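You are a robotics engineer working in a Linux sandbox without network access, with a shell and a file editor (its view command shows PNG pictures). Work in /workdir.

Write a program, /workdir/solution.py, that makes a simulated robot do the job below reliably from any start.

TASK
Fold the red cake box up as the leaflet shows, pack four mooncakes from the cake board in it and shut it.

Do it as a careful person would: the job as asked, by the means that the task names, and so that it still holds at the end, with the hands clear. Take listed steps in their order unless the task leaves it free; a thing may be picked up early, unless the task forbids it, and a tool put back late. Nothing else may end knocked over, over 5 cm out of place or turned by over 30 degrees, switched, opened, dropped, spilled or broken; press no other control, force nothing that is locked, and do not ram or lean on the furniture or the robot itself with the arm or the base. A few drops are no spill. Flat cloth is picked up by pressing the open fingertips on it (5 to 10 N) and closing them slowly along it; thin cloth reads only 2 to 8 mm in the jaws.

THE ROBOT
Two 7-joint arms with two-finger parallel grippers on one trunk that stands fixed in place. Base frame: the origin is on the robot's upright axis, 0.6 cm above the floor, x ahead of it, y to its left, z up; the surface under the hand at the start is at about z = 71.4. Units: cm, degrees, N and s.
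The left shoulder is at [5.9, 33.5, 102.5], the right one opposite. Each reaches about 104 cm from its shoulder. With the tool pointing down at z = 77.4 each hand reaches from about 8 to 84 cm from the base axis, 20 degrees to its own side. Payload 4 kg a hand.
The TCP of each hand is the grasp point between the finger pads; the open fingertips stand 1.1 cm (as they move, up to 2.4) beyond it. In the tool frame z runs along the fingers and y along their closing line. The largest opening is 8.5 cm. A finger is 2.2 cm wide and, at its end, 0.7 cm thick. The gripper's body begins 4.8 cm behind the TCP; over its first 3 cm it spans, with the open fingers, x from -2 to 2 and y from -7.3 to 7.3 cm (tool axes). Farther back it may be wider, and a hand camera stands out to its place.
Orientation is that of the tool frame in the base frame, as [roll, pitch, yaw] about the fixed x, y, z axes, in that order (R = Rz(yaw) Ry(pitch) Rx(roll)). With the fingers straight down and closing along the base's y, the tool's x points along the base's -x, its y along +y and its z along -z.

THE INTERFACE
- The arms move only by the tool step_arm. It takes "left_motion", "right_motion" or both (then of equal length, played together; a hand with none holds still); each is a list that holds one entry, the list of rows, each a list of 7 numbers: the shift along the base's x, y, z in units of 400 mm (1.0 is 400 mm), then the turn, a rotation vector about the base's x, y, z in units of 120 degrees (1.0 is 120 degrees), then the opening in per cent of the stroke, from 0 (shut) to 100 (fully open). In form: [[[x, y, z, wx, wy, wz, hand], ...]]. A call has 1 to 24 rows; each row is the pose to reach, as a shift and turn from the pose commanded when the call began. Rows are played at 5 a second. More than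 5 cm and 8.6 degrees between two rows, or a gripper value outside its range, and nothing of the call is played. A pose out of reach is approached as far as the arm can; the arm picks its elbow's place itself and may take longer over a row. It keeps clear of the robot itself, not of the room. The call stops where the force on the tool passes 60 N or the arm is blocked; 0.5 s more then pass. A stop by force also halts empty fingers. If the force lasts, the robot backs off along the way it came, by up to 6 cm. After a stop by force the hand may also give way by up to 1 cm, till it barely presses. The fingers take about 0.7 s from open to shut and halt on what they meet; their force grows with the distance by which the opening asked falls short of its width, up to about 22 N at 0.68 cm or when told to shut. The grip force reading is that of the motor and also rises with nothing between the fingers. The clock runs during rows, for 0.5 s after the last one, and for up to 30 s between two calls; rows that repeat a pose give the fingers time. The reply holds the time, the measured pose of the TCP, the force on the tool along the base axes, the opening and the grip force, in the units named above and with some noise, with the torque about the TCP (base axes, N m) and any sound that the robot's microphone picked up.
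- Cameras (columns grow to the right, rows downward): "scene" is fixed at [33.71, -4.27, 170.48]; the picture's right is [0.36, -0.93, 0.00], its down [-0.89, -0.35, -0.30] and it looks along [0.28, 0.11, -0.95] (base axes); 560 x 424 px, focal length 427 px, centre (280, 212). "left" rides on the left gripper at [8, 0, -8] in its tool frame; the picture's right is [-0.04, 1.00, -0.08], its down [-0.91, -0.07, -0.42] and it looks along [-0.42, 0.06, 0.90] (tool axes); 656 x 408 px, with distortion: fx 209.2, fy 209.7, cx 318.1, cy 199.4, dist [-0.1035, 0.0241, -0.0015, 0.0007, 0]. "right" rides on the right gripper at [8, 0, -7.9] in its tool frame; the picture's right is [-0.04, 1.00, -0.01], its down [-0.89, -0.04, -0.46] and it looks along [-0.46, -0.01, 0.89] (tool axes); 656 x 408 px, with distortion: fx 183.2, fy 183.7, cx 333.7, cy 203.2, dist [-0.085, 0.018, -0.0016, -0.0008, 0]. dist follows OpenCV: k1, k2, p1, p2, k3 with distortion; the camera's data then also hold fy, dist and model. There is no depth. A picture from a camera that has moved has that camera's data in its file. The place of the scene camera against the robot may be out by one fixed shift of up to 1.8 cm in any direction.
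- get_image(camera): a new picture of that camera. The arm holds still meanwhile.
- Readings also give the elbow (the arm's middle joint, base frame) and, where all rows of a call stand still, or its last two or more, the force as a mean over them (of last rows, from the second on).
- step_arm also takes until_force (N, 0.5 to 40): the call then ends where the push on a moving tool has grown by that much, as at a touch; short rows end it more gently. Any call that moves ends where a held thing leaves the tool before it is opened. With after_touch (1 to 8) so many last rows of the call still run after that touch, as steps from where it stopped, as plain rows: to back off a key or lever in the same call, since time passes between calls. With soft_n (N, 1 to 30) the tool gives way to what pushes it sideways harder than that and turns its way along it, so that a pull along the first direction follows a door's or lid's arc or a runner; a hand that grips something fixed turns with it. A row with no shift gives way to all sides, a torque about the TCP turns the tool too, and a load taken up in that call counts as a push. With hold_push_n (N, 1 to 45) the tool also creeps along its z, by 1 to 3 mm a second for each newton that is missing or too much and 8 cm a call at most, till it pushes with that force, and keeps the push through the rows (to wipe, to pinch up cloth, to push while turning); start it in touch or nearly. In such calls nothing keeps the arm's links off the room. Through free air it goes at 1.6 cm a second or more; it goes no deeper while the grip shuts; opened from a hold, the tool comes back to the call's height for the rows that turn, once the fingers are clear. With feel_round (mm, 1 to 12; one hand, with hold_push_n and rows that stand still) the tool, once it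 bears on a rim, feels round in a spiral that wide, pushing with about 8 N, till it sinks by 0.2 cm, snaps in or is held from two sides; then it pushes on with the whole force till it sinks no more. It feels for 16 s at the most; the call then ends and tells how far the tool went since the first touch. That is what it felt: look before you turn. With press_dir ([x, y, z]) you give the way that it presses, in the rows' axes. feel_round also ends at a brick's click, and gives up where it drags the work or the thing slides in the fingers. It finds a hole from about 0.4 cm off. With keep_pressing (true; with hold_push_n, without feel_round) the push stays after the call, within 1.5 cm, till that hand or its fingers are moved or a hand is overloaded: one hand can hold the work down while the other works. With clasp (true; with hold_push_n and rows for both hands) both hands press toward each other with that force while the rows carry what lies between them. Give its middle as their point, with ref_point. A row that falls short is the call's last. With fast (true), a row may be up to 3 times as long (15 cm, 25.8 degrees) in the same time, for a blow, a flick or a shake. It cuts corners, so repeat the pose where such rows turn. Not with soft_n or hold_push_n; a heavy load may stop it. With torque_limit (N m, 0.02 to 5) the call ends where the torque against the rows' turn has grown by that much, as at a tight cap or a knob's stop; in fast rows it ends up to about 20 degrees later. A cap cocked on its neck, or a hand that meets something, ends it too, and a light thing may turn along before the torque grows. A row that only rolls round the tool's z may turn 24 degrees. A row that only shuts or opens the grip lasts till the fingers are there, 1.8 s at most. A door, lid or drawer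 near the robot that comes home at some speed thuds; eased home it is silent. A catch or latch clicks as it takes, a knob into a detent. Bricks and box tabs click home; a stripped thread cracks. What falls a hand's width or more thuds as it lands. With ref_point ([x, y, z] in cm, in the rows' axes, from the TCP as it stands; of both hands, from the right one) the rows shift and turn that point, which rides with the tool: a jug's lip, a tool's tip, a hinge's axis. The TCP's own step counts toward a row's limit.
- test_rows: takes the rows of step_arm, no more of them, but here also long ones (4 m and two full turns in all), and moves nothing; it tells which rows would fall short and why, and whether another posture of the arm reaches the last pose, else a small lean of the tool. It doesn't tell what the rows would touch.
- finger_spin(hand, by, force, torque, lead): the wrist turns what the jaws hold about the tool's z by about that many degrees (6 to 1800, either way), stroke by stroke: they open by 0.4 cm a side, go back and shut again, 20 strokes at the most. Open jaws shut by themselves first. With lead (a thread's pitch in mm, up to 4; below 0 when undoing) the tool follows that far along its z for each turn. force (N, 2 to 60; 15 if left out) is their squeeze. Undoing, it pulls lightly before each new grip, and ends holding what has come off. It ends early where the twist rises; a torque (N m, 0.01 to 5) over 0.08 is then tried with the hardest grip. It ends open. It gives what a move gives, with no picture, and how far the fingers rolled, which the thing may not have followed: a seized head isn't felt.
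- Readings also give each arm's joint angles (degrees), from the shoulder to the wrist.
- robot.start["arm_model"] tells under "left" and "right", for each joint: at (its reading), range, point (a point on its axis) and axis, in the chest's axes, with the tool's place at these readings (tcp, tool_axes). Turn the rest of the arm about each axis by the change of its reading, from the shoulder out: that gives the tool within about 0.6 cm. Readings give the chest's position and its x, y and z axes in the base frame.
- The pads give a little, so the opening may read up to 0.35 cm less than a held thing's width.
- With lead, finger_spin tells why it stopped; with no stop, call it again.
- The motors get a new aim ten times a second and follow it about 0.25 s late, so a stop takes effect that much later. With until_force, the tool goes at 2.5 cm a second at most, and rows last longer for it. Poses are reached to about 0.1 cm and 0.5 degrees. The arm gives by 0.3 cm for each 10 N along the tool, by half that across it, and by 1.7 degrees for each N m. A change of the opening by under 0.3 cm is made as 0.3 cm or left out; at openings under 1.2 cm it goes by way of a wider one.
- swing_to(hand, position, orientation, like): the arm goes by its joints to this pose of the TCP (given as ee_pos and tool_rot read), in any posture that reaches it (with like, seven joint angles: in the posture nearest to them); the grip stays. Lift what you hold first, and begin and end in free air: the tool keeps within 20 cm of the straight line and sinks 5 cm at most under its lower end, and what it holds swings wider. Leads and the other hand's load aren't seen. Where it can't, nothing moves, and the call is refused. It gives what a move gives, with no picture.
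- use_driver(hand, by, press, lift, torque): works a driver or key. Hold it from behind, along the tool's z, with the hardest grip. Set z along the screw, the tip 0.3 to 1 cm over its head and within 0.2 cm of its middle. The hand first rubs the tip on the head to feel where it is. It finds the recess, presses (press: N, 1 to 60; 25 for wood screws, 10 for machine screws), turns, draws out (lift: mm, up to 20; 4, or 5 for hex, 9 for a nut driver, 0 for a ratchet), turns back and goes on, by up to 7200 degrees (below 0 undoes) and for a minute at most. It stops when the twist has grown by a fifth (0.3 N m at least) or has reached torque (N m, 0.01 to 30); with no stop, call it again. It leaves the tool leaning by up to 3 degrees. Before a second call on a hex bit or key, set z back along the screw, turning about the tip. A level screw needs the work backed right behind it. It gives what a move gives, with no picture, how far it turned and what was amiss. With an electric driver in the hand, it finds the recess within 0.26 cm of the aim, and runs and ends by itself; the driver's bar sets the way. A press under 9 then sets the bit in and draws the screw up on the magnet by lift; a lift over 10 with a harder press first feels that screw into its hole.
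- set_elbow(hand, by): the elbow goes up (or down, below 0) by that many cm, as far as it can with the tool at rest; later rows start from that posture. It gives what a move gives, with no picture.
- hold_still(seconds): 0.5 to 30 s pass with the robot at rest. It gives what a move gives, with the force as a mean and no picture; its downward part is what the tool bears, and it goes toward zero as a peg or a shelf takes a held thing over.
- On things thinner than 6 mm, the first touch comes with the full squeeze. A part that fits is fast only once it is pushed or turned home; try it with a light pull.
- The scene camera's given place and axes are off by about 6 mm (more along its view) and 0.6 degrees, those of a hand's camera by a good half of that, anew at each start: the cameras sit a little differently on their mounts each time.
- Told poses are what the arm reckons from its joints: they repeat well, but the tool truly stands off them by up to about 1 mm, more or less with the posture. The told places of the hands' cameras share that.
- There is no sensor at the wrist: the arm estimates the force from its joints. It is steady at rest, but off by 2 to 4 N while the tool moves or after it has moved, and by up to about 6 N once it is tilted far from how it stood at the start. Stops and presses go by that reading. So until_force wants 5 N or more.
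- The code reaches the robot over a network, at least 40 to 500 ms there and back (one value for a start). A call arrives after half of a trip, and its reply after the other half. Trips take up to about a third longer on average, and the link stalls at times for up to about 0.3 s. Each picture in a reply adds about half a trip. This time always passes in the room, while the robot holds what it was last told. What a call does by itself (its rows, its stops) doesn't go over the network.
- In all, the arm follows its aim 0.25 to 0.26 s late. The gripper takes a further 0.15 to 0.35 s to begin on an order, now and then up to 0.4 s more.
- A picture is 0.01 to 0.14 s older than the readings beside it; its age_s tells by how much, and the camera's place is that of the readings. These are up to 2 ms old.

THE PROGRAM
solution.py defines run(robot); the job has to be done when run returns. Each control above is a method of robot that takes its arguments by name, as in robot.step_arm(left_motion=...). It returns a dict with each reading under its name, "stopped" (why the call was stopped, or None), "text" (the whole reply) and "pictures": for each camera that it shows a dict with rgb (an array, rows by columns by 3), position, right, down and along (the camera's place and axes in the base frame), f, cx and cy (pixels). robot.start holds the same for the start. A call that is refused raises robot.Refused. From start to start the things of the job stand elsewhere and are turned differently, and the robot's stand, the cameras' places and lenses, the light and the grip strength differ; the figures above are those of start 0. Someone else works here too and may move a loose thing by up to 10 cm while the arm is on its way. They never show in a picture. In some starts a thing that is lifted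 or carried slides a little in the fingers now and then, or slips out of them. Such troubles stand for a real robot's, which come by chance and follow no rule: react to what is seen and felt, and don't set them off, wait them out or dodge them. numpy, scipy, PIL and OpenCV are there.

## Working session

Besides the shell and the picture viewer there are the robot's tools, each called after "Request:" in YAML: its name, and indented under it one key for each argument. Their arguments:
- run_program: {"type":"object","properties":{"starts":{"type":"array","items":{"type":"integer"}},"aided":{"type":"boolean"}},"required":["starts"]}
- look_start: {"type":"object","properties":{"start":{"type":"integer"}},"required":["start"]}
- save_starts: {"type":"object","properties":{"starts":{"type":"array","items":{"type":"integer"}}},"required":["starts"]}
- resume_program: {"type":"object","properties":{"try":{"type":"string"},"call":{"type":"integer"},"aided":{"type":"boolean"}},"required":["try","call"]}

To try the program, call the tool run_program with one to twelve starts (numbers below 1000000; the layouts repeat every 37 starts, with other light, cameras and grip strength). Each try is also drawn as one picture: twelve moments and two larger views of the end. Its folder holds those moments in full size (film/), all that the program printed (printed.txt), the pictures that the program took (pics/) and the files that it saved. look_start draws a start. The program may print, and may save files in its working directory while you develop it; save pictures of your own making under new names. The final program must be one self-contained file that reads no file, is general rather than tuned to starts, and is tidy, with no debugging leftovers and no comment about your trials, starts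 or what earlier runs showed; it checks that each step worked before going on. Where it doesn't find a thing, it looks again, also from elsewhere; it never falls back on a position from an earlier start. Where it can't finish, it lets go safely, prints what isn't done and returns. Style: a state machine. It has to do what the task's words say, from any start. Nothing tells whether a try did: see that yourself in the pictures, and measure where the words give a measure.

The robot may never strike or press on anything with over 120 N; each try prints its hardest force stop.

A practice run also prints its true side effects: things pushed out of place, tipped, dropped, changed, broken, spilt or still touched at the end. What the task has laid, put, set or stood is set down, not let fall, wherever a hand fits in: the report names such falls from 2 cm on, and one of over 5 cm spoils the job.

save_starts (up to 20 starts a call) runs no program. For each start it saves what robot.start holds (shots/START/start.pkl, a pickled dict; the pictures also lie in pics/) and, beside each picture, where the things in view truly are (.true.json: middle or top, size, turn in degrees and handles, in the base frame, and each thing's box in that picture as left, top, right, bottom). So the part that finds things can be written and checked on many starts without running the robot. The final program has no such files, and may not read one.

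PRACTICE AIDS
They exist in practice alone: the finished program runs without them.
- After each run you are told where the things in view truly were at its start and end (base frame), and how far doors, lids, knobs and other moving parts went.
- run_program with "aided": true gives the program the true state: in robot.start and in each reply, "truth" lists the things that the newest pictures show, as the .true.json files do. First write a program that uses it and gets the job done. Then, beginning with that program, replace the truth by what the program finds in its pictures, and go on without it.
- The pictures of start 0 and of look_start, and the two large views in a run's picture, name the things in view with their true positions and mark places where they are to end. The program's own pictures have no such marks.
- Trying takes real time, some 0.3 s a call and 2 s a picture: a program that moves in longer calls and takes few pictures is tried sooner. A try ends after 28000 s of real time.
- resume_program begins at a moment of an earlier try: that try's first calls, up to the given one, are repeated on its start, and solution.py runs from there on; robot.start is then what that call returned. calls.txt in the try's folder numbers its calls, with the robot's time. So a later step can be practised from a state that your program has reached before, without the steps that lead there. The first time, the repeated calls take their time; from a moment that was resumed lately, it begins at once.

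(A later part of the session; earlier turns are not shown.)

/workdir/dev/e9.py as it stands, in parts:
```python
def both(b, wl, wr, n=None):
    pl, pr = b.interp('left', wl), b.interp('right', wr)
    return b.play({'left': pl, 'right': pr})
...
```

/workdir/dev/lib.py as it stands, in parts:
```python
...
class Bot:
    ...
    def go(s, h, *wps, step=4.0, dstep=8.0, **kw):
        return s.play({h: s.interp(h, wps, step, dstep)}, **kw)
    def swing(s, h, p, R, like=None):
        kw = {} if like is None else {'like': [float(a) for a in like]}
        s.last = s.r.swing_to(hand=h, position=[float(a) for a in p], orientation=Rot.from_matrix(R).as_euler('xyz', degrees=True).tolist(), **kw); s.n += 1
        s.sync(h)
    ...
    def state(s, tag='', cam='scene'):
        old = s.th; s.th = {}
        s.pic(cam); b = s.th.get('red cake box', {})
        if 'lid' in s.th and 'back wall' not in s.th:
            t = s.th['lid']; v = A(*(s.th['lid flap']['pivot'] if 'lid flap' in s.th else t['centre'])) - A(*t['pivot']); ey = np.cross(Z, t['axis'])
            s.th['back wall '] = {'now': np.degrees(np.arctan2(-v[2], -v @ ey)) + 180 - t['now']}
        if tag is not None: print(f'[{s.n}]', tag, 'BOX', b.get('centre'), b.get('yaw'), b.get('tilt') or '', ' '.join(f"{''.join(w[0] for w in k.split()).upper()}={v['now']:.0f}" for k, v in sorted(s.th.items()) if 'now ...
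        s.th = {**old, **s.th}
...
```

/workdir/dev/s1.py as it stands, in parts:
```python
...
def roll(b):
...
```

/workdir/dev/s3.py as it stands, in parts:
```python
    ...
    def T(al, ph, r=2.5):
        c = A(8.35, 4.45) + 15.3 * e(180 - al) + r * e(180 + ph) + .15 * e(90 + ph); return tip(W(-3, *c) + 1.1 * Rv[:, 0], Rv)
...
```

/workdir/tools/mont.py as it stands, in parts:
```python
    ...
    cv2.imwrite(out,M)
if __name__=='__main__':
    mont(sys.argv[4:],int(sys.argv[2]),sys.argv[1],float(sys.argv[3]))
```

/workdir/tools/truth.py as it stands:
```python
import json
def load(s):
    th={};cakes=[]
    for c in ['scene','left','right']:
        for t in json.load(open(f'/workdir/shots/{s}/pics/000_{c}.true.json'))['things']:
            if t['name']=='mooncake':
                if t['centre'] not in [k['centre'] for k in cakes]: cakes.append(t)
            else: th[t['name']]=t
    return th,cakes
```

View /workdir/v/a.png

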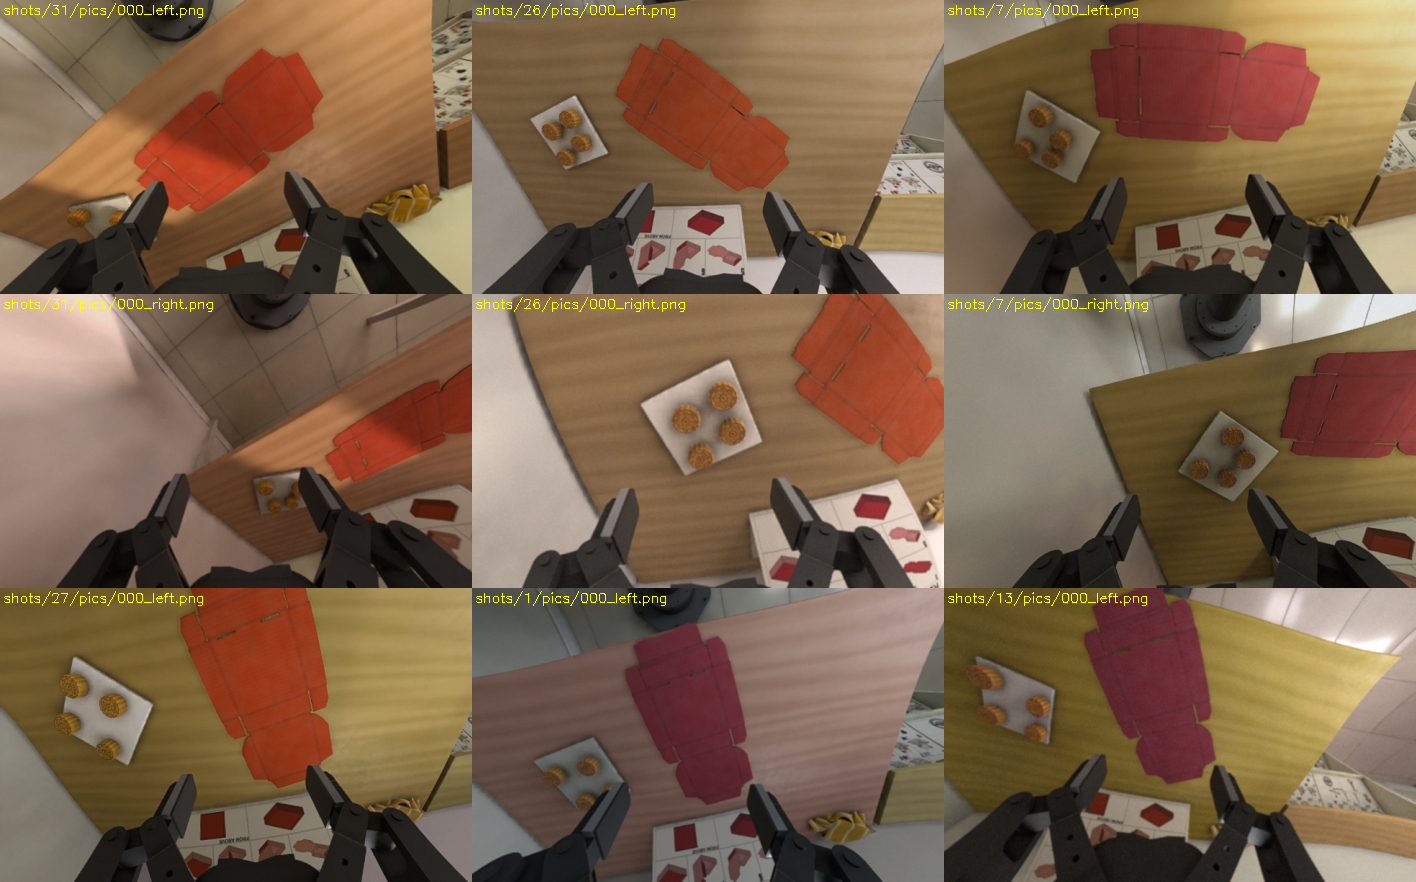

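```bash
mkdir -p /workdir/src && cd /workdir && cat > src/p0_base.py <<'E'
"""Fold the red cake box as its leaflet shows, pack four mooncakes in it and shut it.

The job is a state machine (class Job). Each state looks, acts and looks again; it names the
next state only when the pictures show that its step has worked. The box is followed by fitting
a hinged model of its panels to its red outline in the hand cameras' pictures.

Units are cm, degrees and N. The box frame has its origin on the table under the middle of the
box's floor, with x to the right, y toward the lid and z up.
"""
import itertools

import cv2
import numpy as np
from scipy import ndimage, optimize, sparse
from scipy.sparse import csgraph
from scipy.spatial.transform import Rotation

X, Y, Z = np.eye(3)
LEFT, RIGHT = 'left', 'right'
OTHER = {LEFT: RIGHT, RIGHT: LEFT}
SIGN = {LEFT: -1, RIGHT: 1}


class Setback(Exception):
    """A step did not work; it may be tried again."""


# ---------------------------------------------------------------------------------- geometry

def vec(*values):
    return np.array(values, float)


def unit(v):
    return v / np.linalg.norm(v, axis=-1, keepdims=True)


def polar(angle):
    return vec(np.cos(np.radians(angle)), np.sin(np.radians(angle)))


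def turn(axis, angle):
    return Rotation.from_rotvec(unit(axis) * np.radians(angle)).as_matrix()


def wrap(angle):
    return (angle + 180) % 360 - 180


def placed(points, poses):
    """Points (n, 2) of the box frame on the table (m, n, 2), for poses (m, 3) of x, y, yaw."""
    poses = np.atleast_2d(poses)
    cos, sin = polar(poses[:, 2])[:, :, None]
    x, y = np.asarray(points, float).T[:2]
    return np.stack([poses[:, :1] + cos * x - sin * y, poses[:, 1:2] + sin * x + cos * y], -1)


def lattice(*axes):
    return np.stack(np.meshgrid(*axes, indexing='ij'), -1).astype(float)


def along_outline(corners, spacing):
    """Evenly spaced points on a polygon's edges, with the direction of the edge at each."""
    corners = np.asarray(corners, float)
    points, directions = [], []
    for a, b in zip(corners, np.roll(corners, -1, 0)):
        count = max(1, round(np.linalg.norm(b - a) / spacing))
        points += [a + (b - a) * (i + 0.5) / count for i in range(count)]
        directions += [unit(b - a)] * count
    return np.array(points), np.array(directions)


# ----------------------------------------------------------------------------- the box model

CARD = 0.3
WALL = 4.3
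SIDE_X, END_Y, EAR_Y, WING_X = 7.65, 8.15, 7.83, 7.22
LID = 15.3


def cut_pattern():
    """The panels as they lie flat: name -> (parent, point on hinge, hinge axis, corners)."""
    def both_sides(*half):
        return [*half, *[(-x, y) for x, y in reversed(half)]]

    lid_y = END_Y + WALL
    flap_y = lid_y + LID
    panels = {
        'floor': (None, (0, 0), X, both_sides((SIDE_X, -END_Y), (SIDE_X, END_Y))),
        'front': ('floor', (0, -END_Y), -X, both_sides((7.75, -12.47), (7.75, -END_Y))),
        'rim': ('front', (0, -12.47), -X, both_sides((7.75, -13.16), (7.75, -12.47))),
        'inner': ('rim', (0, -13.16), -X, both_sides(
            (2.4, -17.1), (2.6, -17.4), (5.9, -17.4), (6.1, -17.1), (7.1, -17.1), (7.4, -13.16))),
        'back': ('floor', (0, END_Y), X, both_sides((7.75, END_Y), (7.75, lid_y))),
        'lid': ('back', (0, lid_y), X, both_sides((7.3, lid_y), (7.3, flap_y))),
        'flap': ('lid', (0, flap_y), X, both_sides((6.7, flap_y), (5.6, 31.2))),
    }
    for side, s in SIGN.items():
        def part(parent, hinge, axis, *corners):
            return parent, (s * hinge[0], hinge[1]), axis, [(s * x, y) for x, y in corners]

        wall = side + ' side'
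        panels[wall] = part('floor', (SIDE_X, 0), -s * Y,
                            (SIDE_X, -EAR_Y), (12, -EAR_Y), (12, EAR_Y), (SIDE_X, EAR_Y))
        panels[side + ' front ear'] = part(wall, (0, -EAR_Y), -X, (8, -EAR_Y), (11.8, -EAR_Y),
                                           (11.8, -12.2), (10.9, -13.25), (8, -13.25))
        panels[side + ' back ear'] = part(wall, (0, EAR_Y), X, (8, EAR_Y), (11.8, EAR_Y),
                                          (11.8, 11.7), (10.9, 12.75), (8, 12.75))
        panels[side + ' wing'] = part('lid', (WING_X, 0), -s * Y, (WING_X, 13.1), (9.4, 14.6),
                                      (10.65, 17), (10.65, 25.7), (WING_X, 27.1))
    return panels


PANELS = cut_pattern()
RIMS = {name: along_outline(panel[3], 0.8) for name, panel in PANELS.items()}


class Box:
    """Where the box stands (x, y, z of the table, yaw) and how far each crease is folded."""

    def __init__(self, **state):
        self.state = {**dict.fromkeys(PANELS, 0.0), **state}
        self.pose = vec(self['x'], self['y'], self['yaw'])
        self.origin = vec(self['x'], self['y'], self['z'])
        self.axes = turn(Z, self['yaw'])
        self.ex, self.ey = self.axes.T[:2]

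    def __getitem__(self, key):
        return self.state[key]

    def changed(self, changes):
        return Box(**{**self.state, **dict(changes)})

    def moved_to(self, pose):
        return self.changed(zip(('x', 'y', 'yaw'), pose))

    def point(self, x, y, z):
        return self.origin + self.axes @ (x, y, z)

    def panel_frames(self):
        """For each panel the rotation and shift that take it from the flat pattern to its place."""
        frames = {None: (self.axes, self.point(0, 0, CARD / 2))}
        folds = Rotation.from_rotvec([p[2] * np.radians(self[n]) for n, p in PANELS.items()])
        for (name, (parent, hinge, _, _)), fold in zip(PANELS.items(), folds.as_matrix()):
            rotation, shift = frames[parent]
            pivot = vec(*hinge, 0)
            frames[name] = rotation @ fold, shift + rotation @ (pivot - fold @ pivot)
        return frames

    def rims(self, eye):
        """Points round that face of each panel which the eye sees, and the edges' directions."""
        frames = self.panel_frames()
        points, directions = [], []
        for name, (flat, along) in RIMS.items():
            rotation, shift = frames[name]
            normal = rotation[:, 2] * np.sign(rotation[:, 2] @ (eye - shift))
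            points.append(flat @ rotation.T[:2] + shift + normal * CARD / 2)
            directions.append(along @ rotation.T[:2])
        return points, directions


E
cat > src/p1_vision.py <<'E'
# ------------------------------------------------------------------------------------ vision

class View:
    """A hand camera's picture. mount is the camera's shift and turn against its told place."""

    def __init__(self, picture, mount):
        self.rgb = np.asarray(picture['rgb'], np.float32)
        self.told = vec(*picture['position']), vec(*(picture[k] for k in ('right', 'down', 'along')))
        self.focal = vec(picture['f'], picture['fy'])
        self.centre = vec(picture['cx'], picture['cy'])
        self.dist = vec(*picture['dist'])
        self.set_mount(mount)
        red, green, blue = np.log(cv2.GaussianBlur(self.rgb, (0, 0), 0.7) + 6).transpose(2, 0, 1)
        self.chroma = np.stack([red - green, blue - green], -1)
        self.redness = self.chroma @ np.float32([1, 0.25])
        self.dark = np.maximum(red, green) < np.percentile(red, 80) - 0.85
        self.set_red_level(0.65)

    def set_mount(self, mount):
        position, axes = self.told
        self.eye = position + mount[:3] @ axes
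        self.axes = Rotation.from_rotvec(np.radians(mount[3:])).as_matrix() @ axes

    def set_red_level(self, level):
        """Score each pixel: 1 for the box's red, 0 for a gripper's black, -1 for all else."""
        self.red_level = level
        self.score = np.where(self.redness > level, 1, np.where(self.dark, 0, -1)).astype(np.float32)

    def project(self, points):
        local = (points - self.eye) @ self.axes.T
        x, y = np.moveaxis(local[..., :2] / np.maximum(local[..., 2:], 0.5), -1, 0).clip(-3, 3)
        k1, k2, p1, p2, k3 = self.dist
        r2 = x * x + y * y
        gain = 1 + r2 * (k1 + r2 * (k2 + r2 * k3))
        bent = [x * gain + 2 * p1 * x * y + p2 * (r2 + 2 * x * x),
                y * gain + 2 * p2 * x * y + p1 * (r2 + 2 * y * y)]
        return np.stack(bent, -1) * self.focal + self.centre

    def colours(self, image, points, outside=np.nan):
        """What an image of several channels holds where these points of the room appear."""
        pixels = self.project(points)
        return np.stack([sample(c, pixels, outside) for c in np.moveaxis(image, -1, 0)], -1)

    def silhouette(self, box):
        mask = np.zeros(self.score.shape, np.uint8)
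        for rim in box.rims(self.eye)[0]:
            cv2.fillPoly(mask, [np.round(self.project(rim) * 8).astype(np.int32)], 1, shift=3)
        return mask.astype(np.float32)

    def outline(self, box):
        """The model's rim points that lie on its silhouette: index, pixel and outward normal."""
        points, directions = map(np.vstack, box.rims(self.eye))
        pixels = self.project(points)
        normals = unit(self.project(points + 0.05 * directions) - pixels + 1e-9)[:, ::-1] * (1, -1)
        steps = vec(-4, -2.5, 2.5, 4)[:, None, None]
        covered = sample(self.silhouette(box), pixels + steps * normals, np.nan)
        step = covered[:2].mean(0) - covered[2:].mean(0)
        index = np.flatnonzero(abs(step) > 0.8)
        return index, pixels[index], normals[index] * np.sign(step[index, None])

    def match_edges(self, box, span):
        """Pair the model's outline with the nearest red edges, up to span pixels away.

        Gives index, edge pixel and normal of each pair, and how many points lie in plain sight.
        """
        index, pixels, normals = self.outline(box)
        steps = np.arange(-span - 3, span + 4.0)
        lines = pixels[:, None] + steps[:, None] * normals[:, None]
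        over = sample(self.redness, lines, np.nan) - self.red_level
        dark = sample(self.dark.astype(np.float32), lines, 1) > 0.5
        crossing = ((over[:, :-5] > 0) & (over[:, 2:-3] > 0) & (over[:, 3:-2] <= 0)
                    & (over[:, 5:] <= 0) & ~dark[:, 5:])
        at = np.where(crossing, abs(steps[2:-3] + 0.5), np.inf).argmin(1) + 2
        rows = np.flatnonzero(crossing.any(1))
        inner, outer = over[rows, at[rows]], over[rows, at[rows] + 1]
        offset = steps[at[rows]] + inner / (inner - outer)
        in_sight = np.count_nonzero(~dark[:, span + 6] | crossing.any(1))
        return index[rows], pixels[rows] + offset[:, None] * normals[rows], normals[rows], in_sight

    def misfit(self, box, match):
        index, edges, normals, _ = match
        pixels = self.project(np.vstack(box.rims(self.eye)[0])[index])
        return ((pixels - edges) * normals).sum(1)

    def agreement(self, box):
        """The share of the model's visible outline that lies on a red edge of the picture."""
        match = self.match_edges(box, 4)
        return np.count_nonzero(abs(self.misfit(box, match)) < 3) / max(match[3], 25)


def sample(image, pixels, outside=0.0, order=1):
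    return ndimage.map_coordinates(image, [pixels[..., 1], pixels[..., 0]], order=order, cval=outside)


def search_pose(view, box, shift, twist, step):
    """Try poses within shift and twist of the box's; keep the one that best covers the red."""
    rims, directions = box.rims(view.eye)
    inside = np.vstack([(0.6 * rim + 0.4 * rim.mean(0))[::5] for rim in rims])
    points = np.vstack(rims)[::2]
    across = unit(np.cross(np.vstack(directions)[::2], points - view.eye)) * step
    beside = np.vstack([points + across, points - across])
    beside = beside[sample(view.silhouette(box), view.project(beside), 1) == 0]
    local = (np.vstack([inside, beside]) - box.origin) @ box.axes
    weights = np.r_[np.ones(len(inside)), -np.ones(len(beside))]
    shifts = np.arange(-shift, shift + 0.01, step)
    best, best_score = box.pose, -np.inf
    for yaw in np.arange(-twist, twist + 0.01, 4 * step):
        poses = box.pose + lattice(shifts, shifts, [yaw]).reshape(-1, 3)
        heights = np.broadcast_to(local[:, 2:] + box['z'], (len(poses), len(local), 1))
        pixels = view.project(np.concatenate([placed(local, poses), heights], -1))
        scores = sample(view.score, pixels, order=0) @ weights
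        if scores.max() > best_score:
            best, best_score = poses[scores.argmax()], scores.max()
    return box.moved_to(best)


def search_folds(view, box, ranges):
    """Try the fold angles in ranges (crease -> angles); keep those that best cover the red."""
    def merit(angles):
        surprise = sum(abs(angle - box[name]) for name, angle in zip(ranges, angles))
        return (view.silhouette(box.changed(zip(ranges, angles))) * view.score).sum() - 3 * surprise

    return box.changed(zip(ranges, max(itertools.product(*ranges.values()), key=merit)))


def refine(views, box, doubts, mount=None, spans=(14, 8, 4, 3)):
    """Fit the values named in doubts (name -> how far off it may be) to the red edges.

    With a mount given, the camera's mount is fitted too. Gives the box and the mount.
    """
    prior = vec(*(box[name] for name in doubts))
    sigma = vec(*doubts.values())
    if mount is not None:
        prior, sigma = np.r_[prior, mount], np.r_[sigma, np.full(6, 0.5)]

    def unpack(offsets):
        values = prior + offsets * sigma
        if mount is not None:
            for view in views:
                view.set_mount(values[len(doubts):])
        return box.changed(zip(doubts, values))

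    def residuals(offsets, matches):
        guess = unpack(offsets)
        return np.concatenate([v.misfit(guess, m) for v, m in zip(views, matches)])

    offsets = np.zeros(len(prior))
    for span in spans:
        matches = [view.match_edges(unpack(offsets), span) for view in views]
        errors = residuals(offsets, matches)
        slopes = np.array([residuals(offsets + 1e-3 * d, matches) - errors
                           for d in np.eye(len(prior))]) * 1e3
        step = np.zeros(len(prior))
        for scale in np.geomspace(span, span / 4, 6):
            weighted = slopes / (1 + ((errors + step @ slopes) / scale) ** 2) / (3 * span)
            step = -np.linalg.solve(weighted @ slopes.T + np.eye(len(prior)), weighted @ errors + offsets)
        offsets += step
    return unpack(offsets), (prior + offsets * sigma)[len(doubts):]


POSE_DOUBT = {'x': 3, 'y': 3, 'yaw': 10}


def learn_red_level(view, box):
    """The redness that parts the flat blank from the table round it."""
    mask = view.silhouette(box) > 0
    card = ndimage.binary_erosion(mask, iterations=5) & ~view.dark
    table = ndimage.binary_dilation(mask, iterations=20) & ~mask & ~view.dark
    if not (card.any() and table.any()):
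        return view.red_level
    return (np.median(view.redness[card]) + np.median(view.redness[table])) / 2


def find_blank(view, table_z):
    """Search the whole table under this camera for the flat blank."""
    lit = view.redness[~view.dark]
    view.set_red_level((np.median(lit) + np.percentile(lit, 97)) / 2)
    middle = view.eye + view.axes[2] * (table_z - view.eye[2]) / view.axes[2, 2]
    across = np.degrees(np.arctan2(view.axes[0, 1], view.axes[0, 0])) + 90
    box = search_pose(view, Box(x=middle[0], y=middle[1], z=table_z, yaw=across), 34, 180, 2)
    box = search_pose(view, box, 2, 8, 1)
    view.set_red_level(learn_red_level(view, box))
    box = refine([view], box, {**POSE_DOUBT, 'z': 2})[0]
    return box.changed({'yaw': wrap(box['yaw'] + 90) - 90})


E
cat > tools/t_blank.py <<'E'
import sys,pickle,time; sys.path.insert(0,'tools')
from truth import load
exec(open('src/p0_base.py').read()+open('src/p1_vision.py').read())
np.set_printoptions(precision=2,suppress=True,linewidth=200)
out={}
for s in range(37):
    d=pickle.load(open(f'shots/{s}/start.pkl','rb')); th,_=load(s); b=th['red cake box']
    v=View(d['pictures']['left'],np.zeros(6)); t=time.time(); box=find_blank(v,71.4); out[s]=box.state
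    print(s,box.origin+[0,0,.15]-b['centre'],'%.1f ag %.2f lvl %.2f t %.1f'%(box['yaw']-b['yaw'],v.agreement(box),v.red_level,time.time()-t))
pickle.dump(out,open('v/blanks.pkl','wb'))
E
python3 tools/t_blank.py
```

```text
0 [-0.32  0.14  0.15] 0.0 ag 1.00 lvl 0.52 t 0.8
1 [-0.29 -0.11 -0.2 ] -0.4 ag 1.00 lvl 0.52 t 0.8
2 [-0.27  0.41 -0.38] 0.3 ag 1.00 lvl 0.46 t 0.8
3 [ 0.26 -0.49  0.09] -0.0 ag 0.97 lvl 0.51 t 0.9
4 [-0.46  0.22  0.37] -0.3 ag 0.99 lvl 0.47 t 0.8
5 [-0.01 -0.41 -0.61] 0.3 ag 0.98 lvl 0.44 t 0.8
6 [ 0.27 -0.11 -0.05] -0.4 ag 0.99 lvl 0.60 t 0.8
7 [ 0.08 -0.22 -0.1 ] 0.1 ag 1.00 lvl 0.44 t 0.8
8 [ 0.53 -0.59 -0.13] -0.6 ag 1.00 lvl 0.36 t 0.8
9 [ 0.1  -0.08 -0.74] -0.3 ag 0.97 lvl 0.46 t 0.8
10 [-0.25  0.12 -0.68] 0.4 ag 0.97 lvl 0.61 t 0.8
11 [-0.01  0.03 -0.42] 0.2 ag 1.00 lvl 0.61 t 0.8
12 [ 0.09 -0.11 -0.56] 0.4 ag 0.98 lvl 0.59 t 0.8
13 [ 0.34 -0.3  -0.86] -0.6 ag 1.00 lvl 0.42 t 0.8
14 [-0.7  -0.48  0.09] -0.2 ag 0.99 lvl 0.39 t 0.8
15 [ 0.12  0.17 -1.02] 0.5 ag 1.00 lvl 0.68 t 0.8
16 [-0.09 -0.68 -0.35] -0.3 ag 0.99 lvl 0.40 t 0.8
17 [-0.47 -0.26  0.02] 0.4 ag 1.00 lvl 0.47 t 0.8
18 [-0.35 -0.08 -0.22] -0.4 ag 0.99 lvl 0.64 t 0.7
19 [0.21 0.17 0.11] -0.1 ag 1.00 lvl 0.58 t 0.8
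20 [ 0.62 -0.41 -0.3 ] -0.3 ag 0.98 lvl 0.52 t 0.8
21 [-0.43 -0.08  0.1 ] 0.1 ag 1.00 lvl 0.58 t 0.8
22 [-0.03 -0.22  0.14] -0.6 ag 1.00 lvl 0.65 t 0.8
23 [ 0.57 -0.17  0.18] -0.8 ag 1.00 lvl 0.35 t 0.8
24 [-0.23 -0.66  0.02] -0.5 ag 0.98 lvl 0.48 t 0.8
25 [-0.   -0.26 -0.48] -0.4 ag 1.00 lvl 0.48 t 0.8
26 [-0.03  0.03 -0.  ] 0.0 ag 1.00 lvl 0.39 t 0.8
27 [ 0.03 -0.11 -0.13] -0.3 ag 0.96 lvl 0.40 t 0.8
28 [-0.33 -0.49 -0.47] -0.3 ag 1.00 lvl 0.51 t 0.8
29 [ 0.08 -0.25 -0.68] -0.2 ag 0.98 lvl 0.37 t 0.8
30 [-0.29 -0.29  0.12] 0.1 ag 1.00 lvl 0.41 t 0.8
31 [-0.44 -0.02 -0.65] 0.1 ag 0.99 lvl 0.55 t 0.8
32 [ 0.12 -0.04 -0.36] -0.2 ag 0.99 lvl 0.56 t 0.8
33 [-0.2  -0.   -0.07] -0.6 ag 1.00 lvl 0.58 t 0.8
34 [ 0.39  0.2  -0.23] -0.0 ag 1.00 lvl 0.37 t 0.8
35 [-0.6  -0.02  0.32] -0.2 ag 1.00 lvl 0.52 t 0.8
36 [-0.22 -0.09  0.23] -0.6 ag 0.98 lvl 0.38 t 0.8
```

```bash
cd /workdir && cat > src/p2_table.py <<'E'
class TableMap:
    """The room that the table offers, in cells of 1 cm: its bare top and its front edge."""

    CORNER = vec(5, -55)
    CELLS = lattice(np.arange(120), np.arange(145)) + CORNER

    def __init__(self, views, box):
        points = np.dstack([self.CELLS, np.full(self.CELLS.shape[:2], box['z'])])
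        blank = self.paint([rim[:, :2] for rim in box.rims(box.point(0, 0, 50))[0]])
        away = ndimage.distance_transform_edt(~blank)
        votes = np.zeros(blank.shape)
        for view in views:
            colour = view.colours(np.dstack([view.chroma, view.score]), points)
            chroma, seen = colour[..., :2], abs(colour[..., 2]) > 0.5
            ring = seen & (away > 1) & (away < 6)
            if ring.sum() > 50:
                wood = np.median(chroma[ring], 0)
                strength, hue = np.moveaxis(chroma @ vec(wood, wood[::-1] * (1, -1)).T / (wood @ wood), -1, 0)
                votes += seen * np.where((strength > 0.65) & (abs(hue) < 0.3), 1, -0.6)
        labels, _ = ndimage.label(ndimage.binary_opening((votes > 0) | (away <= 1), iterations=2))
        bare = labels == np.median(labels[blank])
        self.edge = self.front_edge(bare)
        self.clearance = ndimage.distance_transform_edt(bare | (self.depth(self.CELLS) < 3))

    def paint(self, polygons):
        mask = np.zeros(self.CELLS.shape[:2], np.uint8)
        for polygon in polygons:
            cv2.fillPoly(mask, [np.round(polygon - self.CORNER).astype(np.int32)[:, ::-1]], 1)
        return mask > 0

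    def front_edge(self, bare):
        """The straight line (normal and distance) along which the bare top begins."""
        columns = np.flatnonzero(bare.any(0))
        starts = np.column_stack([bare.argmax(0)[columns], columns]) + self.CORNER
        normals = polar(np.arange(-50, 51)).T
        distances = normals @ starts.T
        support = (abs(distances[:, :, None] - distances[:, None]) < 0.8).sum(2)
        i, j = np.unravel_index(support.argmax(), support.shape)
        return normals[i], distances[i, j]

    def depth(self, points):
        """How far points lie behind the table's front edge."""
        return points @ self.edge[0] - self.edge[1]

    def room(self, points):
        """How far points lie from anything that stands on or beside the table."""
        return sample(self.clearance, (points - self.CORNER)[..., ::-1])


E
cat > tools/t_map.py <<'E'
import sys,pickle,time; sys.path.insert(0,'tools')
from truth import load
exec(''.join(open(f'src/{p}.py').read() for p in ('p0_base','p1_vision','p2_table')))
np.set_printoptions(precision=2,suppress=True,linewidth=200)
B=pickle.load(open('v/blanks.pkl','rb')); ims=[]
def getmap(s):
    d=pickle.load(open(f'shots/{s}/start.pkl','rb')); box=Box(**B[s])
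    vs=[View(d['pictures'][h],np.zeros(6)) for h in (LEFT,RIGHT)]
    for v in vs: v.set_red_level(learn_red_level(v,box))
    return TableMap(vs,box),box,vs
def draw(m,box,vs,s):
    P=np.dstack([m.CELLS,np.full(m.CELLS.shape[:2],box['z'])])
    im=np.nan_to_num(np.fmax(*[v.colours(v.rgb,P) for v in vs]))
    im[m.clearance==0]=im[m.clearance==0]*.5+(0,0,120); im[abs(m.depth(m.CELLS))<.6]=(0,255,0)
    im=cv2.resize(im[::-1,::-1,::-1].astype(np.uint8),None,fx=1.5,fy=1.5); cv2.putText(im,str(s),(2,14),0,.5,(0,255,255)); return im
def save(ims):
    while len(ims)%7: ims.append(ims[0]*0)
    cv2.imwrite('v/a.png',np.vstack([np.hstack(ims[i:i+7]) for i in range(0,len(ims),7)]))
if __name__=='__main__': save([draw(*getmap(s),s) for s in range(37)])
E
python3 tools/t_map.py
```

```text
(no output)
```

View /workdir/v/a.png

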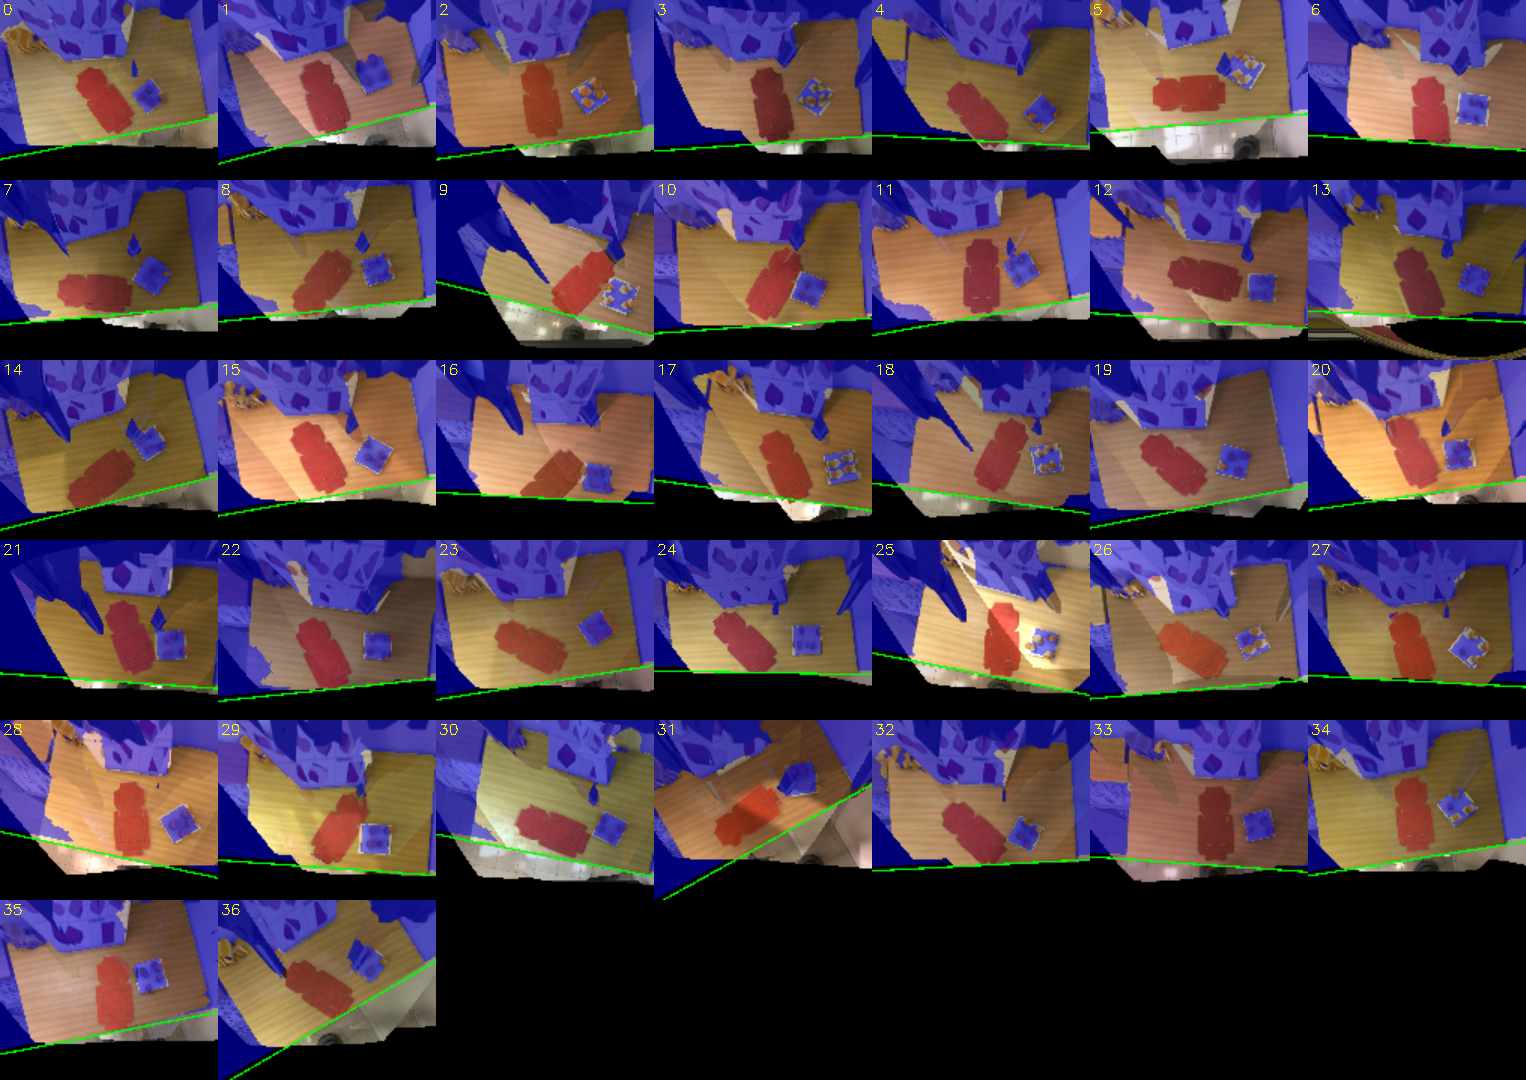

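```bash
cd /workdir && python3 - <<'E'
s=open('src/p0_base.py').read()
s=s.replace("import itertools\n","import collections\nimport itertools\nimport re\nfrom functools import partial\n")
open('src/p0_base.py','w').write(s)
s=open('src/p1_vision.py').read()
s=s.replace('''def search_folds(view, box, ranges):''','''def search_folds(views, box, ranges):''')
s=s.replace('''        return (view.silhouette(box.changed(zip(ranges, angles))) * view.score).sum() - 3 * surprise''','''        guess = box.changed(zip(ranges, angles))
        return sum((view.silhouette(guess) * view.score).sum() for view in views) - 2 * surprise''')
open('src/p1_vision.py','w').write(s)
E
cat > src/p2_table.py <<'E'
# --------------------------------------------------------------------------------- the table

# What a stretch of the work asks of the box's place, as points of the box frame: where there
# must be table underneath, where it must be bare, and where each arm's wrist has to get to.
Needs = collections.namedtuple('Needs', 'support room wrists')
FOR_WALLS = Needs([(-14, -4), (14, -4), (0, -10)],
                  [(17, -14), (18, -7), (18, 0), (18, 7), (17, 14), (-18, 0)],
                  {LEFT: [(-8, 13)], RIGHT: [(8, 13)]})
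FOR_FRONT = Needs([(0, -20.5), (-8, -9), (8, -9)], [(18, 3), (13, -10)], {RIGHT: [(16, 4)]})
FOR_LID = Needs([(-8, -11), (8, -11)],
                [(18, 10), (23, 16), (23, 22), (17, 26), (10, 33), (0, 35), (-10, 33), (-24, 27)],
                {LEFT: [(-15, 20)], RIGHT: [(15, 20)]})
BLANK_OUTLINE = along_outline([(7.5, -17.4), (12, -13), (12, 12), (10.7, 26), (5.6, 31.2), (-5.6, 31.2),
                               (-10.7, 26), (-12, 12), (-12, -13), (-7.5, -17.4)], 2.5)[0]


class TableMap:
    """The room that the table offers, in cells of 1 cm: its bare top and its front edge."""

    CORNER = vec(5, -55)
    CELLS = lattice(np.arange(120), np.arange(145)) + CORNER

    def __init__(self, views, box):
        points = np.dstack([self.CELLS, np.full(self.CELLS.shape[:2], box['z'])])
        blank = self.paint([placed(BLANK_OUTLINE, box.pose)[0]])
        away = ndimage.distance_transform_edt(~blank)
        votes = np.zeros(blank.shape)
        for view in views:
            colour = view.colours(np.dstack([view.chroma, view.score]), points)
            chroma, seen = colour[..., :2], abs(colour[..., 2]) > 0.5
            ring = seen & (away > 1) & (away < 6)
            if ring.sum() > 50:
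                wood = np.median(chroma[ring], 0) / (np.median(chroma[ring], 0) ** 2).sum()
                wooden = (chroma @ wood > 0.65) & (abs(chroma @ (wood[::-1] * (1, -1))) < 0.3)
                votes += seen * np.where(wooden, 1, -0.9)
        labels, _ = ndimage.label(ndimage.binary_opening((votes > 0) | (away <= 1), iterations=3))
        bare = labels == np.median(labels[blank])
        self.edge = self.front_edge(bare)
        self.clearance = ndimage.distance_transform_edt(bare | (self.depth(self.CELLS) < 3))

    def paint(self, polygons):
        mask = np.zeros(self.CELLS.shape[:2], np.uint8)
        for polygon in polygons:
            cv2.fillPoly(mask, [np.round(polygon - self.CORNER).astype(np.int32)[:, ::-1]], 1)
        return mask > 0

    def front_edge(self, bare):
        """The straight line (normal and distance) along which the bare top begins."""
        columns = np.flatnonzero(bare.any(0))
        starts = np.column_stack([bare.argmax(0)[columns], columns]) + self.CORNER
        normals = polar(np.arange(-50, 51)).T
        distances = normals @ starts.T
        support = (abs(distances[:, :, None] - distances[:, None]) < 0.8).sum(2)
        i, j = np.unravel_index(support.argmax(), support.shape)
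        return normals[i], distances[i, j]

    def depth(self, points):
        """How far points lie behind the table's front edge."""
        return points @ self.edge[0] - self.edge[1]

    def room(self, points):
        """How far points lie from anything that stands on or beside the table."""
        return sample(self.clearance, (points - self.CORNER)[..., ::-1])

    def crowding(self, points, poses):
        return (np.maximum(2.5 - self.room(placed(points, poses)), 0) ** 2).sum(1)

    def awkwardness(self, poses, needs, shoulders):
        """How badly each pose of the box suits these needs."""
        poses = np.atleast_2d(poses)
        cost = (((poses - (48, 10, -88)) / (14, 20, 12)) ** 2).sum(1) + np.maximum(46 - poses[:, 0], 0) ** 2
        cost += 10 * (np.maximum(-self.depth(placed(needs.support, poses)), 0) ** 2).sum(1)
        cost += 4 * (self.crowding(needs.room, poses) + self.crowding(BLANK_OUTLINE, poses))
        for hand, wrists in needs.wrists.items():
            distance = np.linalg.norm(placed(wrists, poses) - shoulders[hand][:2], axis=-1)
            cost += (np.maximum(distance - REACH + 2, 0) ** 2).sum(1) / 20
        return cost

    def best_pose(self, needs, shoulders):
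        """The pose that suits the first of the needs, and the later ones as far as it can."""
        poses = lattice(np.arange(40, 75), np.arange(-4, 36), np.arange(-110, -54, 3)).reshape(-1, 3)
        first, *later = (self.awkwardness(poses, n, shoulders) for n in needs)
        return poses[np.argmin(first + sum(np.minimum(c, c.min() + 4) for c in later))]

    def route(self, start, goal):
        """Poses by which the box slides from start to goal, on the table and clear of things."""
        cell = vec(2, 2, 5)
        low, high = np.minimum(start, goal) - 8 * cell, np.maximum(start, goal) + 8 * cell
        grid = lattice(*map(np.arange, low, high, cell))
        poses = grid.reshape(-1, 3)
        toll = (1 + 3 * self.crowding(BLANK_OUTLINE, poses)
                + np.maximum(-self.depth(placed(BLANK_OUTLINE, poses)), 0).mean(1) / 2
                + 3 * np.maximum(10 - self.depth(poses[:, :2]), 0) ** 2
                + np.maximum(abs(poses[:, 0] - 54) - 16, 0) ** 2)
        nodes = np.arange(len(poses)).reshape(grid.shape[:3])
        steps = lattice(*[(-1, 0, 1)] * 3).reshape(-1, 3).astype(int)
        heads = np.array([np.roll(nodes, step, (0, 1, 2))[1:-1, 1:-1, 1:-1].ravel() for step in steps])
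        tails = np.broadcast_to(nodes[1:-1, 1:-1, 1:-1].ravel(), heads.shape)
        lengths = np.linalg.norm(steps, axis=1)[:, None] * toll[heads]
        graph = sparse.csr_matrix((lengths.ravel(), (tails.ravel(), heads.ravel())), (len(poses),) * 2)
        node, last = (np.linalg.norm((poses - p) / cell, axis=1).argmin() for p in (start, goal))
        onward = csgraph.dijkstra(graph, indices=last, return_predecessors=True)[1]
        path = [start]
        while node != last:
            node = onward[node]
            path.append(poses[node])
        return [*ndimage.uniform_filter1d(vec(*path, goal), 3, axis=0)[1:-2], goal]


E
cat > src/p3_arms.py <<'E'
# ---------------------------------------------------------------------------------- the arms

REACH = 70.5            # from the shoulder to the wrist, with the elbow still bent
HAND_LENGTH = 31.0      # from the wrist to the TCP
FINGER_HALF = 1.1       # half the width of a finger
STROKE = 8.5


class Pose(collections.namedtuple('Pose', 'tip rotation gap', defaults=[0.0])):
    """A hand's pose, told by the point between its fingertips, and its opening."""

    @staticmethod
    def finger_length(gap):
        """How far the fingertips stand beyond the TCP; the fingers swing on links."""
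        return np.sqrt(5.749 ** 2 - (gap / 2 - 0.55) ** 2) - 3.27

    @classmethod
    def by_corner(cls, point, rotation, side, gap=0.0):
        """The pose that has the fingertips' edge on the tool's +x or -x side at point."""
        return cls(point - side * FINGER_HALF * rotation[:, 0], rotation, gap)

    @property
    def tcp(self):
        return self.tip - self.rotation[:, 2] * self.finger_length(self.gap)

    def shifted(self, by):
        return self._replace(tip=self.tip + by)

    def opened(self, gap):
        """The same TCP with another opening."""
        return Pose(self.tcp + self.rotation[:, 2] * self.finger_length(gap), self.rotation, gap)


def upright(camera_side):
    """The tool pointing down, with its camera to that side."""
    return np.column_stack([camera_side, np.cross(-Z, camera_side), -Z])


def leaning(rotation, toward, angle):
    return turn(np.cross(Z, toward), angle) @ rotation


def heading(angle):
    return vec(*polar(angle), 0)


class Slipped(Setback):
    """What was carried has left the fingers."""


class Arms:
    """Moves the hands through poses and keeps track of what each was last told."""

    LEAST_AZIMUTH = {LEFT: 135, RIGHT: -135}

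    def __init__(self, robot):
        self.robot = robot
        self.reply = start = robot.start
        self.clicks = 0
        self.aim = {h: Pose(None, None, min(start[h + '_finger_gap'], STROKE)) for h in OTHER}
        self.aim = {h: self.measured(h) for h in OTHER}
        self.shoulders = {h: start['chest position'] + start['arm_model'][h]['point'][1] @ vec(*start['chest axes'])
                          for h in OTHER}

    def measured(self, hand):
        rotation = Rotation.from_euler('xyz', self.reply[hand + '_tool_rot'], degrees=True).as_matrix()
        gap = self.aim[hand].gap
        return Pose(self.reply[hand + '_ee_pos'] + rotation[:, 2] * Pose.finger_length(gap), rotation, gap)

    def give(self, hand):
        """How far the hand is pushed off its aim; it gives about 1 cm for 20 N."""
        return self.measured(hand).tcp - self.aim[hand].tcp

    def opening(self, hand):
        return self.reply[hand + '_finger_gap']

    def stretch(self, hand, point, rotation):
        wrist = point - rotation[:, 2] * (HAND_LENGTH + Pose.finger_length(0))
        return np.linalg.norm(wrist - self.shoulders[hand])

    def in_reach(self, hand, point, rotation, axis=None):
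        """The rotation, turned about axis by no more than the arm needs to reach the point."""
        if axis is None:
            axis = np.cross(Z, point - self.shoulders[hand])
        options = [turn(axis, a) @ rotation for a in sorted(range(-45, 46), key=abs)]
        return min(options, key=lambda r: max(self.stretch(hand, point, r), REACH))

    def rows(self, hand, poses, step=4.0, least=1):
        """Poses from the hand's aim through the given ones, at most step apart."""
        rows, last = [], self.aim[hand]
        for pose in poses:
            start = last.opened(pose.gap)
            twist = Rotation.from_matrix(pose.rotation @ start.rotation.T).as_rotvec()
            way = max(np.linalg.norm(pose.tip - start.tip) / step, np.degrees(np.linalg.norm(twist)) / 8)
            count = max(least, int(np.ceil(way - 1e-6)))
            rows += [Pose(start.tip + (pose.tip - start.tip) * t,
                          Rotation.from_rotvec(twist * t).as_matrix() @ start.rotation, pose.gap)
                     for t in np.arange(1, count + 1) / count]
            last = pose
        return rows

    def encode(self, hand, pose):
        aim = self.aim[hand]
        twist = Rotation.from_matrix(pose.rotation @ aim.rotation.T).as_rotvec(degrees=True)
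        return np.r_[(pose.tcp - aim.tcp) / 40, twist / 120, np.clip(pose.gap / STROKE, 0, 1) * 100].tolist()

    def play(self, paths, carrying=False, **options):
        """Play rows for one hand or both. With until_force, tell whether it ended at a touch."""
        while any(paths.values()):
            count = min(24, max(map(len, paths.values())))
            batch = {h: (rows + rows[-1:] * count)[:count] for h, rows in paths.items() if rows}
            self.reply = self.robot.step_arm(
                **{h + '_motion': [[self.encode(h, row) for row in rows]] for h, rows in batch.items()}, **options)
            self.clicks += self.reply['text'].count('click')
            self.aim.update({h: rows[-1] for h, rows in batch.items()})
            stop = self.reply['stopped']
            if not stop and 'out of reach' not in self.reply['text']:
                paths = {h: rows[count:] for h, rows in paths.items()}
                continue
            row = re.search(r'row (\d+)', stop or '')
            played = int(np.clip(int(row.group(1)), 1, count)) if row else count
            for hand, rows in batch.items():
                self.aim[hand] = rows[played - 1]
                self.aim[hand] = self.measured(hand)
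            if stop and 'left the tool' in stop:
                if carrying:
                    raise Slipped('it slipped out of the fingers')
                paths = {h: self.rows(h, paths[h][played - 1:] or paths[h][-1:]) for h in batch}
            elif stop and 'until_force' in options:
                return True
            else:
                raise Setback(stop or 'a pose is out of reach')
        return False

    def move(self, hand, *poses, step=4.0, dwell=0, **options):
        return self.play({hand: self.rows(hand, poses + poses[-1:] * dwell, step)}, **options)

    def move_both(self, poses, count):
        """Move both hands, each to its pose, in the same rows."""
        self.play({hand: self.rows(hand, [pose], least=count) for hand, pose in poses.items()})

    def travel(self, hand, *poses, step=4.0, **options):
        """Move through free air, turning the wrist the way round that it can go."""
        def azimuth(rotation):
            least = self.LEAST_AZIMUTH[hand]
            return (np.degrees(np.arctan2(rotation[1, 0], rotation[0, 0])) - least) % 360 + least

        start, first = self.aim[hand], poses[0]
        before, after = azimuth(start.rotation), azimuth(first.rotation)
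        if abs(after - before) > 140:
            poses = Pose((start.tip + first.tip) / 2, upright(heading((before + after) / 2)), first.gap), *poses
        for _ in range(2):
            self.move(hand, *poses, step=step, **options)
            if np.linalg.norm(self.give(hand)) < 0.35:
                return
            self.aim[hand] = self.measured(hand)
            poses = poses[-1:]
        raise Setback(f'something is in the way of the {hand} hand')

    def grip(self, hand, gap, dwell=3):
        self.move(hand, self.aim[hand].opened(gap), dwell=dwell)

    def wait(self, seconds):
        self.reply = self.robot.hold_still(seconds=seconds)


E
cat > tools/t_plan.py <<'E'
exec(open('tools/t_map.py').read().split("if __name__")[0]); exec(open('src/p3_arms.py').read())
sh={LEFT:vec(5.8,33.5,102.5),RIGHT:vec(5.8,-33.5,102.5)}; ims=[]
for s in range(37):
    m,box,vs=getmap(s); im=draw(m,box,vs,s); t=time.time()
    def dr(p,c): cv2.polylines(im,[((np.array([119,144])-(placed(BLANK_OUTLINE,p)[0]-m.CORNER))[:,::-1]*1.5).astype(np.int32)],True,c,1)
    N=[FOR_WALLS,FOR_FRONT,FOR_LID]; cur=box.pose; txt=''
    for i in range(3):
        p=m.best_pose(N[i:],sh); c=m.awkwardness([cur,p],N[i],sh)
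        if c[0]>c[1]+2:
            r=m.route(cur,p)
            if i==0:
                for q in r[::4]: dr(q,(90,90,90))
            dr(p,[(255,255,255),(0,255,255),(0,255,0)][i]); txt+=f' {i}:{p.astype(int)} {c[1]:.0f} n{len(r)} room {m.room(placed(BLANK_OUTLINE,r)).min():.1f}'; cur=p
    print(s,txt,'%.1fs'%(time.time()-t)); ims.append(im)
save(ims)
E
python3 tools/t_plan.py
```

```text
0  0:[ 52  20 -92] 2 n8 room 2.7 2:[ 46  28 -98] 2 n4 room 3.2 0.5s
1  0:[ 47  19 -89] 0 n4 room 6.9 1:[ 56  14 -89] 0 n4 room 3.8 2:[ 47  20 -92] 1 n4 room 6.1 0.4s
2  2:[ 46  24 -92] 2 n3 room 4.9 0.4s
3  0:[ 47  15 -86] 0 n3 room 2.8 1:[ 50  13 -89] 0 n1 room 2.6 2:[ 47  15 -86] 0 n1 room 2.8 0.4s
4  0:[ 46  12 -86] 0 n8 room 2.9 1:[ 50  13 -77] 1 n2 room 2.5 2:[ 46  12 -86] 0 n2 room 2.9 0.4s
5  0:[ 52  19 -92] 2 n20 room 2.5 1:[  61   24 -104] 3 n4 room 2.7 2:[  54   28 -101] 7 n3 room 4.9 0.5s
6  0:[ 46  13 -89] 0 n3 room 5.8 1:[ 50  15 -89] 0 n2 room 2.6 2:[ 46  13 -89] 0 n2 room 3.9 0.4s
7  0:[ 46  23 -89] 1 n17 room 3.0 1:[ 54  23 -92] 1 n4 room 2.5 2:[ 46  25 -92] 2 n4 room 3.9 0.4s
8  0:[ 49  17 -86] 1 n27 room 3.3 1:[  57   19 -101] 2 n4 room 2.5 2:[ 50  19 -92] 2 n3 room 4.3 0.5s
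9  0:[ 48  -1 -89] 0 n11 room 1.7 1:[ 55  -1 -83] 1 n3 room 2.8 2:[ 48  -1 -89] 0 n3 room 2.9 0.4s
10  0:[ 47  20 -98] 1 n5 room 2.8 0.4s
11  0:[ 46  25 -86] 2 n4 room 4.9 1:[ 54  18 -89] 0 n4 room 4.3 2:[  46   29 -101] 3 n5 room 5.4 0.4s
12  0:[ 46  10 -89] 0 n15 room 2.9 1:[ 51  16 -83] 0 n3 room 2.5 2:[ 46  10 -89] 0 n3 room 3.0 0.5s
13  0:[ 46  18 -89] 0 n4 room 7.9 1:[ 55  22 -80] 1 n4 room 2.5 2:[ 46  18 -89] 1 n4 room 4.2 0.5s
14  0:[ 50  18 -89] 1 n26 room 2.4 2:[ 45  26 -89] 3 n4 room 4.8 0.4s
15  0:[ 46  20 -86] 1 n5 room 2.8 1:[  51   26 -101] 2 n3 room 6.5 2:[ 46  23 -92] 1 n2 room 8.2 0.5s
16  0:[ 46  12 -86] 0 n27 room 2.5 1:[ 50  10 -65] 4 n4 room 2.8 2:[ 46  10 -83] 0 n4 room 3.1 0.5s
17  0:[ 48  10 -89] 0 n6 room 8.2 1:[ 53   9 -83] 0 n2 room 4.5 2:[ 48   9 -89] 0 n2 room 7.3 0.5s
18  0:[ 52   5 -89] 0 n5 room 4.1 0.4s
19  0:[ 45  26 -92] 3 n10 room 2.5 2:[  49   -4 -107] 14 n16 room 0.0 0.4s
20  0:[ 46  23 -89] 1 n6 room 2.2 1:[ 55  18 -89] 0 n4 room 3.2 2:[ 46  23 -89] 2 n4 room 5.5 0.4s
21  0:[ 51   6 -89] 0 n4 room 2.9 2:[ 50   0 -68] 36 n4 room 2.0 0.4s
22  0:[ 46  17 -89] 0 n5 room 2.6 2:[ 45  30 -92] 5 n6 room 2.7 0.4s
23  0:[ 49  21 -95] 1 n14 room 5.6 0.4s
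24  0:[ 46  23 -89] 1 n10 room 2.9 1:[ 52  14 -56] 34 n7 room 0.8 2:[ 46  23 -89] 38 n8 room 2.1 0.4s
25  0:[ 53   3 -92] 0 n1 room 5.0 2:[ 47  10 -86] 0 n3 room 4.5 0.4s
26  0:[ 45  10 -68] 4 n7 room 2.3 2:[ 42  11 -71] 20 n1 room 5.0 0.4s
27  0:[ 46  16 -95] 0 n4 room 2.1 1:[ 50   9 -77] 2 n4 room 2.1 2:[ 46  16 -95] 1 n4 room 3.3 0.4s
28  0.4s
29  0:[  45   17 -110] 5 n4 room 0.6 2:[ 43  18 -89] 10 n4 room 2.8 0.4s
30  0:[ 53  11 -86] 1 n13 room 4.2 2:[ 47  12 -89] 0 n3 room 8.7 0.4s
31  0:[  52   27 -104] 5 n28 room 4.2 0.4s
32  0:[ 48  18 -89] 0 n9 room 2.7 2:[ 45  20 -98] 2 n2 room 3.9 0.4s
33  2:[ 48   9 -89] 0 n2 room 6.7 0.4s
34  0:[ 52  20 -92] 2 n2 room 5.9 2:[ 46  28 -98] 3 n4 room 6.8 0.4s
35  0:[ 47  24 -92] 2 n6 room 5.1 1:[ 57  14 -89] 0 n5 room 3.2 2:[ 47  24 -92] 2 n5 room 5.9 0.5s
36  0:[  53   25 -107] 5 n16 room 2.1 0.4s
```

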